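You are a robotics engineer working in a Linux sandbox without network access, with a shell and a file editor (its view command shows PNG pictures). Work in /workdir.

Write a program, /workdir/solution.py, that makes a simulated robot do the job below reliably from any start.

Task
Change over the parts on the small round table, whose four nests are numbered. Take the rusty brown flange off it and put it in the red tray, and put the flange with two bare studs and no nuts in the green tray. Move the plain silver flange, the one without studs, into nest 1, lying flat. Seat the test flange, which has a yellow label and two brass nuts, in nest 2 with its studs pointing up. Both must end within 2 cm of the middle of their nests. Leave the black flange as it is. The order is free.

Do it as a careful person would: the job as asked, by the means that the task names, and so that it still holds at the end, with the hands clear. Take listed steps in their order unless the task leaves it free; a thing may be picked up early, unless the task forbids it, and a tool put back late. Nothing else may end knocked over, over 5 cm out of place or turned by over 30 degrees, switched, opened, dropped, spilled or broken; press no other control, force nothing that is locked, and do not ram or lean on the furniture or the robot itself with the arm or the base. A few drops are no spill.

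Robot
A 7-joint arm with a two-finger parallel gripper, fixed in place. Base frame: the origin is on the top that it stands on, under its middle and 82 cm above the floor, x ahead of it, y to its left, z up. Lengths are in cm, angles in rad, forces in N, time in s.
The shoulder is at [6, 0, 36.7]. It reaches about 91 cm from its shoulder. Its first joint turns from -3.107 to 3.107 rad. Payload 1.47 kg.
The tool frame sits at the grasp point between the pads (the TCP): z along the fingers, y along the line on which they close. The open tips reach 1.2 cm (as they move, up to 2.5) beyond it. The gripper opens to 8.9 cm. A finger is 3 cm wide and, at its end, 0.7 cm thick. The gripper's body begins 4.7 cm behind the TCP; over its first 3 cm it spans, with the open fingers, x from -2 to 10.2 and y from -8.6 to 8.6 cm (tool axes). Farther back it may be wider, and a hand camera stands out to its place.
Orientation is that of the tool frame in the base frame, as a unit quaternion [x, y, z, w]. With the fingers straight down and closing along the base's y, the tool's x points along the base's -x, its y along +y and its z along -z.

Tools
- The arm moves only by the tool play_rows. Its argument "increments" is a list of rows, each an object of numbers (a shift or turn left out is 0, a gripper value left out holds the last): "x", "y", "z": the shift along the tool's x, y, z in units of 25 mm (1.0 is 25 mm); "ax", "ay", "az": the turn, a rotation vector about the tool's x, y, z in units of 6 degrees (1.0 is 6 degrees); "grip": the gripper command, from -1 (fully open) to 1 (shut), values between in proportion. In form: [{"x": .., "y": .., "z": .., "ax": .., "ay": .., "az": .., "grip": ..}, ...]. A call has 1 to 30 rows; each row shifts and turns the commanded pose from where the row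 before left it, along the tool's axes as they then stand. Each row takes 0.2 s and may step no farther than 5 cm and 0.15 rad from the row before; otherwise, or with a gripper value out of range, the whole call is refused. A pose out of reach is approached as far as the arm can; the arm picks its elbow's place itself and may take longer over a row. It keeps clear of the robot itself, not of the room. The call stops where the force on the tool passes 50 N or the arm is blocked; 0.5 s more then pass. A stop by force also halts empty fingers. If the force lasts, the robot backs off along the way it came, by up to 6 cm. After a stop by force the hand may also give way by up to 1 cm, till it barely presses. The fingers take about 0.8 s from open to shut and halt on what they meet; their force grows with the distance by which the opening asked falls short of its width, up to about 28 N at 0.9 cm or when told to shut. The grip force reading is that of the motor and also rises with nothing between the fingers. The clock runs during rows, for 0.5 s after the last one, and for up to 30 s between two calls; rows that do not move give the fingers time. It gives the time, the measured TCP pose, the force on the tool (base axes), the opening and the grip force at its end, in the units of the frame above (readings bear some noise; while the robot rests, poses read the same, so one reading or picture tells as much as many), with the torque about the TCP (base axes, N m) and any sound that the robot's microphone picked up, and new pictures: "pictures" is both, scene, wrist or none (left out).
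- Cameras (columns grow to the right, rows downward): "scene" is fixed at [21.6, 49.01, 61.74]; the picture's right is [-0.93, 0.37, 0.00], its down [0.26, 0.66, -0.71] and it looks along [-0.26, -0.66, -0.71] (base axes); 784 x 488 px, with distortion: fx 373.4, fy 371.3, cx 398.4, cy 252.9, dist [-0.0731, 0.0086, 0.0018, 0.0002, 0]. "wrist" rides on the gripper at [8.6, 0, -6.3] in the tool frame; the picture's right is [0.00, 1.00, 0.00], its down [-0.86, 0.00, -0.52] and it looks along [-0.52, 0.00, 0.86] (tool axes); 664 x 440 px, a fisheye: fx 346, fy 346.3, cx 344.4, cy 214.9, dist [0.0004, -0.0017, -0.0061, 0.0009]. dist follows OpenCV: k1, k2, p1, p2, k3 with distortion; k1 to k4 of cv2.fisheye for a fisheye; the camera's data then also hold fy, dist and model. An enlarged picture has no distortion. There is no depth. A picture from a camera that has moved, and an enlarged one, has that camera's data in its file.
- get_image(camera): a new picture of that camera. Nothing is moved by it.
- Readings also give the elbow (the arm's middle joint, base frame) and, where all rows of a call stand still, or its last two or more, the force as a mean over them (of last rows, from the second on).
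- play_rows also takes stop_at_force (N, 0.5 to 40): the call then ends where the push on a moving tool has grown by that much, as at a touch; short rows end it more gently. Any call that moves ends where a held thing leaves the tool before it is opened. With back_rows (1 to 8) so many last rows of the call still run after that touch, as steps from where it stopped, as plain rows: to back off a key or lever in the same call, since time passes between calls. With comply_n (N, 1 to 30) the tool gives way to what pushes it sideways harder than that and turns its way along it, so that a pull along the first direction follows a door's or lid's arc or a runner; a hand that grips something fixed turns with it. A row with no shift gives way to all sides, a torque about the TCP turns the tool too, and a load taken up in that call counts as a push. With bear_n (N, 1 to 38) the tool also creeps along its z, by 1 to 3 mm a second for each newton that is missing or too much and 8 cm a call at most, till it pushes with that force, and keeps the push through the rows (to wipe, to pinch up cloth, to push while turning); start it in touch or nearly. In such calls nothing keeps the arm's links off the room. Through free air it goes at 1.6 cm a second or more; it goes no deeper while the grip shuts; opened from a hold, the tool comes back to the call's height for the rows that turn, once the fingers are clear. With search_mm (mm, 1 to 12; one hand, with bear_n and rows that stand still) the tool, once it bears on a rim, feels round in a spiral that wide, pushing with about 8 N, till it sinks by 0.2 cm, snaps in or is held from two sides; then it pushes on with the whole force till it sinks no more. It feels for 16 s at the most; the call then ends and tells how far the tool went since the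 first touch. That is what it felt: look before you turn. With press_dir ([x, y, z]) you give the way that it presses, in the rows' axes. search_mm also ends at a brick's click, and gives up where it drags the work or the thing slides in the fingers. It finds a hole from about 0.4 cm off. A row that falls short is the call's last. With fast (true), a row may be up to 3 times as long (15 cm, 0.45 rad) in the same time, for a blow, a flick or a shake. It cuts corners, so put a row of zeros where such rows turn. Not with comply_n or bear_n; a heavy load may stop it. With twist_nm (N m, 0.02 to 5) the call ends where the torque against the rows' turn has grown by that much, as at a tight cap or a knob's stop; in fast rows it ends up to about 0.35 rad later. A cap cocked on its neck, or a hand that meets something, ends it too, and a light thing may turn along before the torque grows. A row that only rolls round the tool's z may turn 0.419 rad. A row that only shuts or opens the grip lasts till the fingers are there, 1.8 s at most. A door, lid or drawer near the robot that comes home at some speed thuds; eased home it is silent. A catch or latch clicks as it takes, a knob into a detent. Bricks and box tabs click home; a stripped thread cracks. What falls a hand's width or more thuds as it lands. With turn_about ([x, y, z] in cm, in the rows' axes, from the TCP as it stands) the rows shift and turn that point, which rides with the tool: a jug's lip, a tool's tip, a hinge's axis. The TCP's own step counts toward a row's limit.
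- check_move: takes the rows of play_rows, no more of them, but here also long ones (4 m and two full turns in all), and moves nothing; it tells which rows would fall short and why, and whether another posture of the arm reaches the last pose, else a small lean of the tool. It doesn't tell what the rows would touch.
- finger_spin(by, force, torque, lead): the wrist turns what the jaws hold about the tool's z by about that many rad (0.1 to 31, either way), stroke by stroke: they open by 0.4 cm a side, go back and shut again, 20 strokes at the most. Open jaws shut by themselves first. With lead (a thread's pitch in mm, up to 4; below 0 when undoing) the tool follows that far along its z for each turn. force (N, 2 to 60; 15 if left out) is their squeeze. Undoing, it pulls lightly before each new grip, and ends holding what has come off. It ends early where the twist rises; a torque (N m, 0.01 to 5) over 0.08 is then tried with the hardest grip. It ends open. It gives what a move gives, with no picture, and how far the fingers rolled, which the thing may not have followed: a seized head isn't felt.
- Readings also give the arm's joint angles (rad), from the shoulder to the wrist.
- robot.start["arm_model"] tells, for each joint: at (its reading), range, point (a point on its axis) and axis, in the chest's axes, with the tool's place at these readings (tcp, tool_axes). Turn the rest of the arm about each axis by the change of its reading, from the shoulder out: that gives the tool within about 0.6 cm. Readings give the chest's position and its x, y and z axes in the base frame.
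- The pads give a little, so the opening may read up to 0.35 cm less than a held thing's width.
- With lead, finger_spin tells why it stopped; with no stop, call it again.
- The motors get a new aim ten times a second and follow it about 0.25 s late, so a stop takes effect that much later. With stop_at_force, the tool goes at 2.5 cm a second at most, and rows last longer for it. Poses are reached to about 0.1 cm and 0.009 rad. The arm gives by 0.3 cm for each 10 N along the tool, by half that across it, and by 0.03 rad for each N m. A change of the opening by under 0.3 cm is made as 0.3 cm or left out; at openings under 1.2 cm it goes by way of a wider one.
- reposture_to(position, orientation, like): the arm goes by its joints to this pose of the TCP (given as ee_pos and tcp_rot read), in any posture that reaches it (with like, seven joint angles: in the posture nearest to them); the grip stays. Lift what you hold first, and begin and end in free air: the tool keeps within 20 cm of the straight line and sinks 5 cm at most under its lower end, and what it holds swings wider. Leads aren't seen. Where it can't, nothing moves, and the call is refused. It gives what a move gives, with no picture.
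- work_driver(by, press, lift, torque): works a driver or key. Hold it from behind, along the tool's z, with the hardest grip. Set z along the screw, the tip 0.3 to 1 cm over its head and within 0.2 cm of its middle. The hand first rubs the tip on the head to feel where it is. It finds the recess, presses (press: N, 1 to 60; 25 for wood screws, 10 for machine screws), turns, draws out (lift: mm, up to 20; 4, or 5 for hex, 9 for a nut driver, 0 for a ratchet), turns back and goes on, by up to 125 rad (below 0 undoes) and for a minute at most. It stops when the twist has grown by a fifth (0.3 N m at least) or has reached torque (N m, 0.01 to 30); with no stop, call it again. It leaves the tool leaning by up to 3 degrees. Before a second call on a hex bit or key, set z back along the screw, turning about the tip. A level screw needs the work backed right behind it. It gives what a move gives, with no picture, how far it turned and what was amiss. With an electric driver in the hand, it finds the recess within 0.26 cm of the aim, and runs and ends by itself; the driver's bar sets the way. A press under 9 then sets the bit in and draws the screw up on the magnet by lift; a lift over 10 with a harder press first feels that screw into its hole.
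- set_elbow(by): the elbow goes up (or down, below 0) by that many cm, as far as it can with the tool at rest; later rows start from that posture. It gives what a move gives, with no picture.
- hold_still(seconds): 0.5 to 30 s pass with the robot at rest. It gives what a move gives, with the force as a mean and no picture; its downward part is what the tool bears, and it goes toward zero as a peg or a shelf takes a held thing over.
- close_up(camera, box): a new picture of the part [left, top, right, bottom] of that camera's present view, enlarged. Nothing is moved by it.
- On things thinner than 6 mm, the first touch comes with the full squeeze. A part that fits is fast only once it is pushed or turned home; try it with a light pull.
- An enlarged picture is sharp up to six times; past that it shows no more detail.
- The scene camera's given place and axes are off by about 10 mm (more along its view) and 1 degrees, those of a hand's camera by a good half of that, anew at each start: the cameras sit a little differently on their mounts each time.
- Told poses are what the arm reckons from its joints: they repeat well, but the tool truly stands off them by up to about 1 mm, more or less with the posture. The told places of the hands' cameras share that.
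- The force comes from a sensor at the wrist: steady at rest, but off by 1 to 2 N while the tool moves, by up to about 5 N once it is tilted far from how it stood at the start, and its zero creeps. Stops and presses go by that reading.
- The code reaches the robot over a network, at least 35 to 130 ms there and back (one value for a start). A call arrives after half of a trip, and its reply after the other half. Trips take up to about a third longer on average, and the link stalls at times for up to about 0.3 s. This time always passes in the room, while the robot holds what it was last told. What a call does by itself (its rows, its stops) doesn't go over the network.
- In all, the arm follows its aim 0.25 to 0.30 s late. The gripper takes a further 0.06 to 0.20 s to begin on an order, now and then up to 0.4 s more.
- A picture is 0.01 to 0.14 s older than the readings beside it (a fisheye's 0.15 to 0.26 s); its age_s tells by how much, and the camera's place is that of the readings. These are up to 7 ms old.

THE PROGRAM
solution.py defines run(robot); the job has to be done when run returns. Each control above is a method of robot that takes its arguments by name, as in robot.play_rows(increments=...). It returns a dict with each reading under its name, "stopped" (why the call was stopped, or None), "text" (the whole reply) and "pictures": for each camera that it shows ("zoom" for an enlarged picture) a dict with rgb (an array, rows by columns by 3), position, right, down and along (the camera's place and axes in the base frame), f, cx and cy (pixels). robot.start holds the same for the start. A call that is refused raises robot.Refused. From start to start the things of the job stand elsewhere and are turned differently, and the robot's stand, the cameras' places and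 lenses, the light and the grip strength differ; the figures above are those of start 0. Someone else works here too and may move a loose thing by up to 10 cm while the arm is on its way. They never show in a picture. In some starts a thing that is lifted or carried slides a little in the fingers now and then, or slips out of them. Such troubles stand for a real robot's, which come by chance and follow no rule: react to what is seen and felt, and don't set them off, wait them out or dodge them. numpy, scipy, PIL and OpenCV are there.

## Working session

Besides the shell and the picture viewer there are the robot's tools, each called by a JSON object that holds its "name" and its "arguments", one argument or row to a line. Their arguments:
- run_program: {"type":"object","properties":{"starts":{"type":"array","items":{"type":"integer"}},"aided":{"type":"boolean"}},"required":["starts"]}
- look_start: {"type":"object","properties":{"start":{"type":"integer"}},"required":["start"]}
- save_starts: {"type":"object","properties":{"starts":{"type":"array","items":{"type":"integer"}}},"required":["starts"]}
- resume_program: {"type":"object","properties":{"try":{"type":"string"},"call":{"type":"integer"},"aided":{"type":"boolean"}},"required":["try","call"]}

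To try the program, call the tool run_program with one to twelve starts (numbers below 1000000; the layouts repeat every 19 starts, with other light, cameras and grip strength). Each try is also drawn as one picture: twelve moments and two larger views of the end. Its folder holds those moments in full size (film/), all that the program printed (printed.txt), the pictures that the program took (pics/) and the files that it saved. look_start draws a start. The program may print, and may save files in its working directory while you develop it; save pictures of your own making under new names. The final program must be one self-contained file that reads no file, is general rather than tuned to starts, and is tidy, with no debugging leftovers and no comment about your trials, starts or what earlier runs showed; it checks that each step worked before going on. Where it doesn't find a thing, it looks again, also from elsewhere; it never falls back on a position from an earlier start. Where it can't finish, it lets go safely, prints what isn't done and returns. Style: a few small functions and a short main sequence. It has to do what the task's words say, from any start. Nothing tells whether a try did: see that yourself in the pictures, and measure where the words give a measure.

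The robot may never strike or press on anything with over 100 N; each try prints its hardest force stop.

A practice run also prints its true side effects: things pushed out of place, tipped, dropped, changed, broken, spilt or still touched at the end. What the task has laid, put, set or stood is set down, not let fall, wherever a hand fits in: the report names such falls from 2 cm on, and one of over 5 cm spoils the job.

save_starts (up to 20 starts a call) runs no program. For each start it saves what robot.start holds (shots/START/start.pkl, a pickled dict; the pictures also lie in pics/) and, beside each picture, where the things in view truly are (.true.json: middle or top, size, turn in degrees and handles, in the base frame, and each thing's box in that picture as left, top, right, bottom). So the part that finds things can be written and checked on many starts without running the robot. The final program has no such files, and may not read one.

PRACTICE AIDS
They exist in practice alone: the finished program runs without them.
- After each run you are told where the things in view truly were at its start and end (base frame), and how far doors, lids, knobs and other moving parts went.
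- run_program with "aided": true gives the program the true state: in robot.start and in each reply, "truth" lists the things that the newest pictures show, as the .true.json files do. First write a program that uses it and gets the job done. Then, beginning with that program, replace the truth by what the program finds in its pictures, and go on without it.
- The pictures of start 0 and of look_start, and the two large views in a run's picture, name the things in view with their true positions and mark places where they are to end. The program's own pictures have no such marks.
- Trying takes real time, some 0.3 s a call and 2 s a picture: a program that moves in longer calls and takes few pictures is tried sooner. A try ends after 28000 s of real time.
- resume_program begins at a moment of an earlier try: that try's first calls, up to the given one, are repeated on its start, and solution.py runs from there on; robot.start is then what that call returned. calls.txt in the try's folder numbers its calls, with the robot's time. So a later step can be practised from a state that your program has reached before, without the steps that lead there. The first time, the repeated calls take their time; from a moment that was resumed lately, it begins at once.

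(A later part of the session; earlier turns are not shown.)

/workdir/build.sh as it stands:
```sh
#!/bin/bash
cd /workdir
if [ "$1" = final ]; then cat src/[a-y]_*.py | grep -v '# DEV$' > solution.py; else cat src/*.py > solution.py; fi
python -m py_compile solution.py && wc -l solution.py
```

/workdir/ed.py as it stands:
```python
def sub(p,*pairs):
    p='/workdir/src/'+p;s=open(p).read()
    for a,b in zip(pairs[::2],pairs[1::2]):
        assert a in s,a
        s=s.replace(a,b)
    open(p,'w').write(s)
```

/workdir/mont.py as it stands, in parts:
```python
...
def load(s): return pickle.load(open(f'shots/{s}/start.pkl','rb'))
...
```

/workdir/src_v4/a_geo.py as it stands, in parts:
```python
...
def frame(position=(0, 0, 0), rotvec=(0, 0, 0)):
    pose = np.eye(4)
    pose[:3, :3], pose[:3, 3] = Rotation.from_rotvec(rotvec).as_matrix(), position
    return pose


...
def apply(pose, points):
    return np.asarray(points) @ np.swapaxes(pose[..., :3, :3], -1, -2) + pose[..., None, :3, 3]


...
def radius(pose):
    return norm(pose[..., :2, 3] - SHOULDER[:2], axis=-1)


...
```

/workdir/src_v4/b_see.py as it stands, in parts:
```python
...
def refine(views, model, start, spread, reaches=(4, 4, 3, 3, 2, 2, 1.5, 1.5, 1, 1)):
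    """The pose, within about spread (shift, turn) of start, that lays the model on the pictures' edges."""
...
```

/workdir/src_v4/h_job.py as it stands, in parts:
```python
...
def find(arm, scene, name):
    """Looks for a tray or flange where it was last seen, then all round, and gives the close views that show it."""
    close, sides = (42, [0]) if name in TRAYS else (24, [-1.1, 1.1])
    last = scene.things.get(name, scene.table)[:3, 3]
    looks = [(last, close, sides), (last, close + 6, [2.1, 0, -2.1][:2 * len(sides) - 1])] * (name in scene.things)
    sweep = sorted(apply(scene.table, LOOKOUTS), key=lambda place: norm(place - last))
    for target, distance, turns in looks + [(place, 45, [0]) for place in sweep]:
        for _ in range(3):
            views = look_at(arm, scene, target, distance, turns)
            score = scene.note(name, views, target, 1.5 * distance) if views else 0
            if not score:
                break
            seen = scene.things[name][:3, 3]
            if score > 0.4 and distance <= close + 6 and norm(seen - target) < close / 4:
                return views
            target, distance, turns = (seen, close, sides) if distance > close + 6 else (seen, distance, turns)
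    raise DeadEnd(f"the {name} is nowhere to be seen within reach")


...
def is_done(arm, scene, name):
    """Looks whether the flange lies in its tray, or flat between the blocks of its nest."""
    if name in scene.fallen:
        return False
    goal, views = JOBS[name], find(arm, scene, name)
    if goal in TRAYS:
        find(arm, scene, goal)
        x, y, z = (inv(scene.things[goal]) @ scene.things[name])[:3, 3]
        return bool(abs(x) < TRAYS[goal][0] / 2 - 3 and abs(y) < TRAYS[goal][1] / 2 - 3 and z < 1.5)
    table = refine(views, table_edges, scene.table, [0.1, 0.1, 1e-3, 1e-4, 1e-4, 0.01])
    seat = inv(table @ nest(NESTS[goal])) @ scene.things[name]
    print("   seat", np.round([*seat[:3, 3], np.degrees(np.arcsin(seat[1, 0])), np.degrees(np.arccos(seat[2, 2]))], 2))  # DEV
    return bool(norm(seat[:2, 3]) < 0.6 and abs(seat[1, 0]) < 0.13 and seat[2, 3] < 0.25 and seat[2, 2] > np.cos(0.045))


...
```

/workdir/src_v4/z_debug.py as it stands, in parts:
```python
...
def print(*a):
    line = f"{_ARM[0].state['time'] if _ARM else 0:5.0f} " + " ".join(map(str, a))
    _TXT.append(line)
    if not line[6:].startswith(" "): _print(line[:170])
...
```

```bash
cd /workdir; cat > t31.py <<'E'
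import re,glob,ast,numpy as np,sys
rows=[]
for f in sorted(sum([glob.glob(f'runs/{p}_*/log.txt') for p in sys.argv[1:]],[])):
    prev=None
    for l in open(f):
        m=re.search(r"pic (\d+) (\S+) (\[.*?\]) elbow (\[.*?\]) J (\[.*?\])",l)
        if m:
            p,e,j=[np.array(ast.literal_eval(m[i])) for i in (3,4,5)]
            b=np.arctan2(p[1],p[0]-6); r=np.hypot(p[0]-6,p[1])
            if prev: rows.append((e[2],f[5:-8],int(m[1]),m[2][:20],round(prev[1]),round(r),round(b-prev[0],1),e.tolist(),j.tolist()))
            prev=(b,r)
rows.sort()
print(len(rows))
for r in rows[:25]: print(*r)
print('small radius swings')
for r in rows:
    if min(r[4],r[5])<26 and abs(r[6])>1.5: print(*r)
E
python t31.py 014 015 017 018 019 020 | head -90
```

```text
3658
34.01 017_start130 33 check_hold<place<tra 82 82 -0.0 [33.8, -10.2, 34.01] [-0.4, 1.5, 0.4, 0.8, 0.0, 0.2, -0.7]
34.19 019_start206 41 check_hold<place<tra 82 83 0.0 [34.98, -6.2, 34.19] [-0.2, 1.5, -0.0, 0.8, 0.1, 0.2, -0.1]
34.3 018_start130 29 check_hold<place<tra 82 82 -0.0 [35.31, -4.69, 34.3] [-0.1, 1.5, -0.1, 0.8, 0.5, 0.2, -0.4]
35.89 018_start130 37 check_hold<target<lo 81 81 -0.0 [35.11, -6.0, 35.89] [-0.1, 1.5, -0.9, 0.8, 0.5, 0.6, 0.8]
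36.11 019_start206 49 check_hold<target<lo 81 81 -0.0 [34.79, -7.6, 36.11] [-0.1, 1.5, -0.7, 0.7, 0.2, 0.6, 0.9]
36.3 019_start205 87 check_hold<target<lo 77 77 -0.0 [35.61, 2.81, 36.3] [0.1, 1.4, -0.1, 0.7, 0.1, 0.8, 0.0]
36.31 018_start130 36 pick<transfer<change 77 81 -0.0 [35.29, -5.09, 36.31] [-0.0, 1.5, -0.9, 0.8, 0.5, 0.6, 0.7]
36.4 018_start148 65 check_hold<target<lo 77 77 0.0 [35.8, -0.19, 36.4] [-0.1, 1.4, 0.3, 0.7, -0.4, 0.8, 0.2]
36.71 018_start148 56 check_hold<target<lo 79 79 -0.0 [35.52, -4.28, 36.71] [-0.2, 1.4, 0.4, 0.8, -0.6, 0.7, 0.2]
36.79 017_start130 32 check_hold<target<lo 74 82 0.4 [34.11, -9.8, 36.79] [-0.4, 1.4, 0.4, 0.9, 0.0, 0.3, -0.6]
36.79 017_start130 41 check_hold<target<lo 81 81 -0.0 [34.8, -7.41, 36.79] [-0.1, 1.4, -0.7, 0.8, 0.2, 0.6, 0.9]
36.81 018_start130 28 check_hold<target<lo 74 82 0.4 [35.41, -4.42, 36.81] [-0.1, 1.4, -0.2, 0.9, 0.5, 0.2, -0.3]
37.09 018_start129 70 check_hold<target<lo 76 77 -0.0 [35.51, 3.73, 37.09] [0.2, 1.4, -0.2, 0.8, 0.2, 0.7, -0.0]
37.1 019_start206 48 pick<transfer<change 77 81 -0.0 [35.1, -6.22, 37.1] [-0.1, 1.4, -0.7, 0.8, 0.2, 0.6, 0.9]
37.11 015_start111 47 check_hold<target<lo 80 81 -0.0 [35.39, -4.29, 37.11] [-0.0, 1.4, -0.8, 1.0, 0.2, 0.4, 1.0]
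37.21 018_start148 64 pick<transfer<change 74 77 -0.0 [35.81, -0.51, 37.21] [-0.1, 1.4, 0.3, 0.8, -0.5, 0.7, 0.2]
37.29 019_start206 40 check_hold<target<lo 74 82 0.4 [35.08, -6.2, 37.29] [-0.2, 1.4, -0.0, 0.9, 0.1, 0.2, -0.1]
37.3 018_start167 75 check_hold<target<lo 76 77 -0.0 [35.61, 3.01, 37.3] [0.1, 1.4, -0.1, 0.8, 0.2, 0.7, -0.0]
37.49 015_start111 46 pick<transfer 77 80 -0.0 [35.59, -3.21, 37.49] [0.0, 1.4, -0.8, 1.0, 0.2, 0.4, 1.0]
37.5 015_start111 56 check_hold<target<lo 78 78 -0.0 [35.7, -1.2, 37.5] [-0.1, 1.4, 0.3, 0.9, -0.6, 0.6, 0.3]
37.5 018_start129 61 check_hold<target<lo 79 79 -0.0 [35.81, -0.38, 37.5] [-0.0, 1.4, -0.1, 0.8, 0.1, 0.6, -0.1]
37.5 018_start167 66 check_hold<target<lo 79 79 -0.0 [35.69, -0.92, 37.5] [-0.0, 1.4, -0.0, 0.8, 0.1, 0.6, -0.1]
37.59 019_start206 58 check_hold<target<lo 78 78 -0.0 [35.69, 1.42, 37.59] [0.0, 1.4, 0.1, 0.8, -0.1, 0.5, 0.1]
37.6 017_start130 40 pick<transfer<change 77 81 -0.0 [35.11, -6.3, 37.6] [-0.1, 1.4, -0.7, 0.8, 0.2, 0.6, 0.9]
37.6 019_start205 86 pick<transfer<change 75 77 -0.0 [35.6, 3.11, 37.6] [0.1, 1.4, -0.1, 0.8, 0.1, 0.7, 0.0]
small radius swings
41.0 015_start107 70 find<transfer 53 17 -2.3 [-21.99, 9.29, 41.0] [-0.4, -1.6, -0.6, 2.7, -0.6, 1.9, 1.0]
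41.7 020_start210 56 find<transfer<change 57 19 -2.5 [-21.81, 9.52, 41.7] [-0.5, -1.5, -0.8, 2.6, -0.7, 2.0, 1.0]
54.31 015_start113 101 find<transfer 53 19 2.5 [-9.51, -18.28, 54.31] [1.0, -1.1, 0.6, 2.7, 0.4, 1.6, -0.5]
54.8 019_start207 56 find<transfer<change 53 19 2.5 [-9.5, -17.89, 54.8] [1.0, -1.1, 0.6, 2.7, 0.4, 1.6, -0.5]
62.11 020_start217 56 find<transfer<change 53 24 2.5 [-6.6, -9.09, 62.11] [0.9, -0.7, 0.8, 2.5, 0.4, 1.5, -0.4]
62.18 015_start112 8 find<inspect_goal<tr 25 56 -1.7 [10.69, -14.6, 62.18] [-1.0, 0.4, -0.8, 1.7, 0.3, 1.2, -0.2]
64.7 020_start209 47 find<transfer<change 19 42 3.4 [-4.11, 0.69, 64.7] [0.4, -0.4, 1.1, 2.2, 0.4, 1.2, -0.3]
64.7 020_start213 66 find<transfer<change 19 42 3.3 [-4.11, 0.59, 64.7] [0.4, -0.4, 1.0, 2.2, 0.4, 1.2, -0.3]
64.72 017_start116 67 find<transfer<change 19 42 3.3 [-4.0, 0.91, 64.72] [0.4, -0.4, 1.1, 2.2, 0.4, 1.2, -0.3]
64.79 020_start211 73 find<transfer<change 18 42 3.4 [-3.61, 1.1, 64.79] [0.4, -0.4, 1.1, 2.2, 0.4, 1.2, -0.3]
64.89 014_start105 64 find<transfer 18 42 3.4 [-3.51, 1.1, 64.89] [0.4, -0.4, 1.1, 2.1, 0.4, 1.2, -0.3]
64.91 014_start104 73 find<transfer 19 42 3.4 [-3.6, 0.5, 64.91] [0.4, -0.4, 1.0, 2.2, 0.4, 1.2, -0.3]
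66.01 015_start107 71 find<transfer 17 37 3.2 [8.0, -5.09, 66.01] [1.8, -0.4, -0.2, 2.3, -0.1, 1.2, 0.1]
66.3 020_start210 57 find<transfer<change 19 42 3.4 [9.11, 0.18, 66.3] [2.2, -0.2, -0.5, 2.2, -0.1, 1.2, 0.1]
```

```bash
cd /workdir; python - <<'E'
import json,glob,numpy as np
for s in (13,32,51):
    seen={}
    for f in glob.glob(f'shots/{s}/**/*.true.json',recursive=True):
        d=json.load(open(f)); d=d if isinstance(d,list) else d.get('things',d)
        for t in d:
            p=t.get('centre') or t.get('top')
            seen[t['name']]=(p,round(float(np.linalg.norm(np.array(p)-[6,0,36.7])),1))
    print(s,{k:v for k,v in seen.items() if 'flange' in k or 'tray' in k or 'nest' in k})
E
ls runs/019_start203; python - <<'E'
import sys; sys.path.insert(0,'/workdir')
import os; os.chdir('/workdir')
from ed import sub
sub('h_job.py','''    sweep = sorted(apply(scene.table, LOOKOUTS), key=lambda place: norm(place - last))
    for target, distance, turns in looks + [(place, 45, [0]) for place in sweep]:''','''    sweep = sorted(apply(scene.table, LOOKOUTS), key=lambda place: norm(place - last))
    for target, distance, turns in looks + [(place, 45, [0]) for place in sweep if radius(frame(place)) > 15]:''',
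'''    table = refine(views, table_edges, scene.table, [0.1, 0.1, 1e-3, 1e-4, 1e-4, 0.01])
    seat''','''    table = refine(views, table_edges, scene.table, [0.3, 0.3, 0.3, 0.01, 0.01, 0.01])
    seat''')
E
diff -r src src_v4
```

```text
13 {'rusty flange': ([68.0, 27.4, 7.1], 74.0), 'red scrap tray': ([32.7, 23.8, 0.3], 51.0), 'zinc-plated flange': ([82.3, 28.3, 7.1], 86.6), 'round table nest one': ([68.0, 27.4, 6.8], 74.1), 'bare studded flange': ([67.7, 13.6, 8.5], 69.2), 'green tray': ([65.7, 51.3, 0.3], 86.7), 'studded test flange': ([80.5, 77.7, 1.7], 113.2), 'round table nest two': ([68.0, 9.3, 6.8], 69.5), 'blackened flange': ([86.1, 9.4, 7.1], 85.9)}
32 {'rusty flange': ([68.0, 27.4, 7.1], 74.0), 'red scrap tray': ([32.7, 23.8, 4.5], 48.1), 'zinc-plated flange': ([82.3, 28.3, 7.1], 86.6), 'round table nest one': ([68.0, 27.4, 6.8], 74.1), 'bare studded flange': ([67.7, 13.6, 8.5], 69.2), 'green tray': ([65.7, 51.3, 0.3], 86.7), 'studded test flange': ([80.5, 77.7, 1.7], 113.2), 'round table nest two': ([68.0, 9.3, 6.8], 69.5), 'blackened flange': ([86.1, 9.4, 7.1], 85.9)}
51 {'rusty flange': ([68.0, 27.4, 7.1], 74.0), 'red scrap tray': ([32.7, 23.8, 4.5], 48.1), 'zinc-plated flange': ([82.3, 28.3, 7.1], 86.6), 'round table nest one': ([68.0, 27.4, 6.8], 74.1), 'bare studded flange': ([67.7, 13.6, 8.5], 69.2), 'green tray': ([65.7, 51.3, 2.0], 86.0), 'studded test flange': ([80.5, 77.7, 1.7], 113.2), 'round table nest two': ([68.0, 9.3, 6.8], 69.5), 'blackened flange': ([86.1, 9.4, 7.1], 85.9)}
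calls.txt
film
film.png
log.pkl
log.txt
pics
printed.txt
solution.py
diff -r src/h_job.py src_v4/h_job.py
61c61
<     for target, distance, turns in looks + [(place, 45, [0]) for place in sweep if radius(frame(place)) > 15]:
---
>     for target, distance, turns in looks + [(place, 45, [0]) for place in sweep]:
167c167
<     table = refine(views, table_edges, scene.table, [0.3, 0.3, 0.3, 0.01, 0.01, 0.01])
---
>     table = refine(views, table_edges, scene.table, [0.1, 0.1, 1e-3, 1e-4, 1e-4, 0.01])
```

View /workdir/runs/019_start203/film.png

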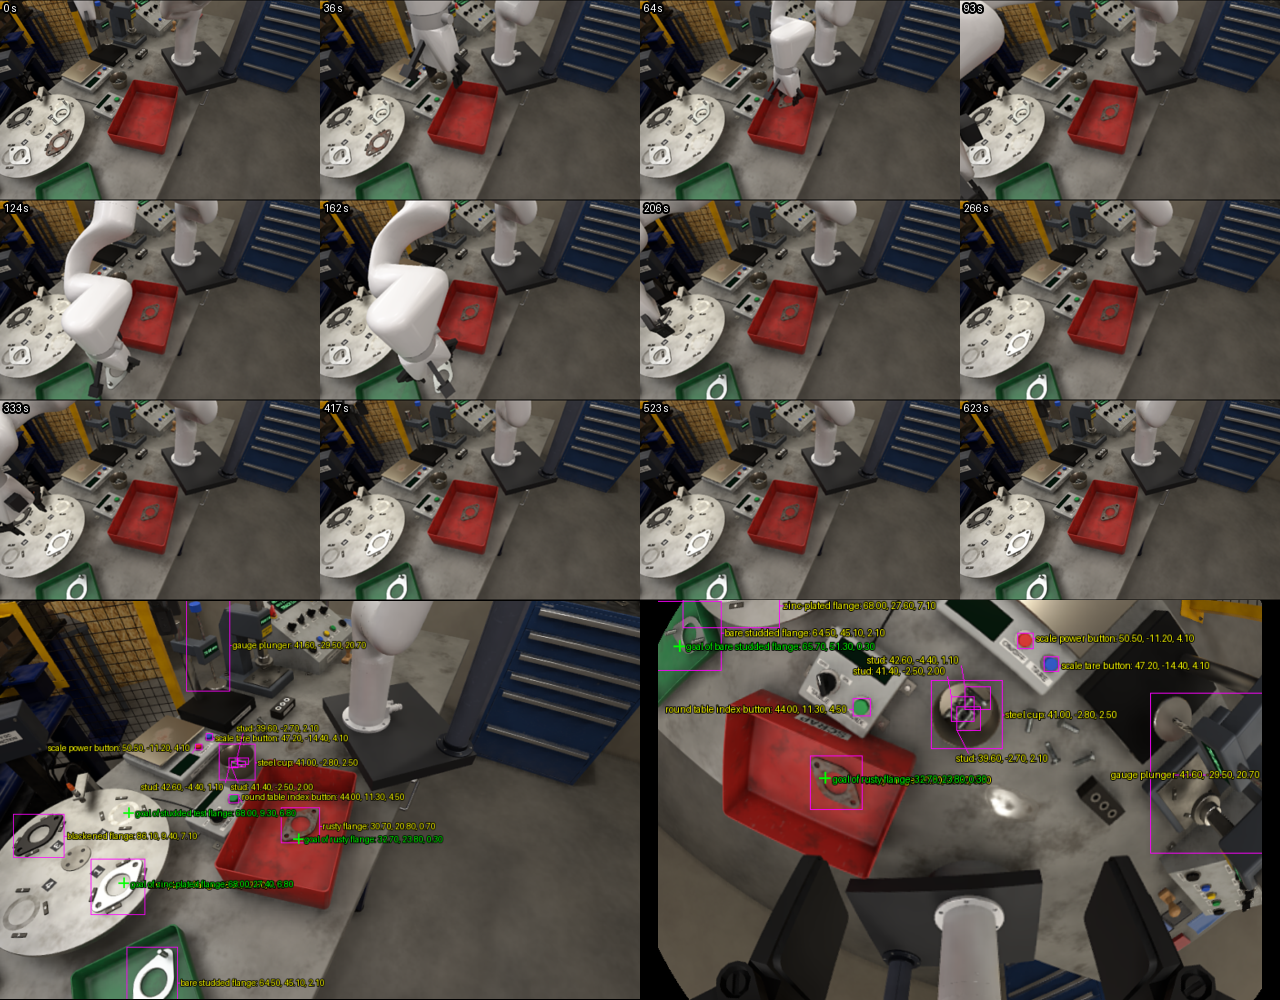

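```bash
cd /workdir; ./build.sh
```

```text
1144 solution.py
```

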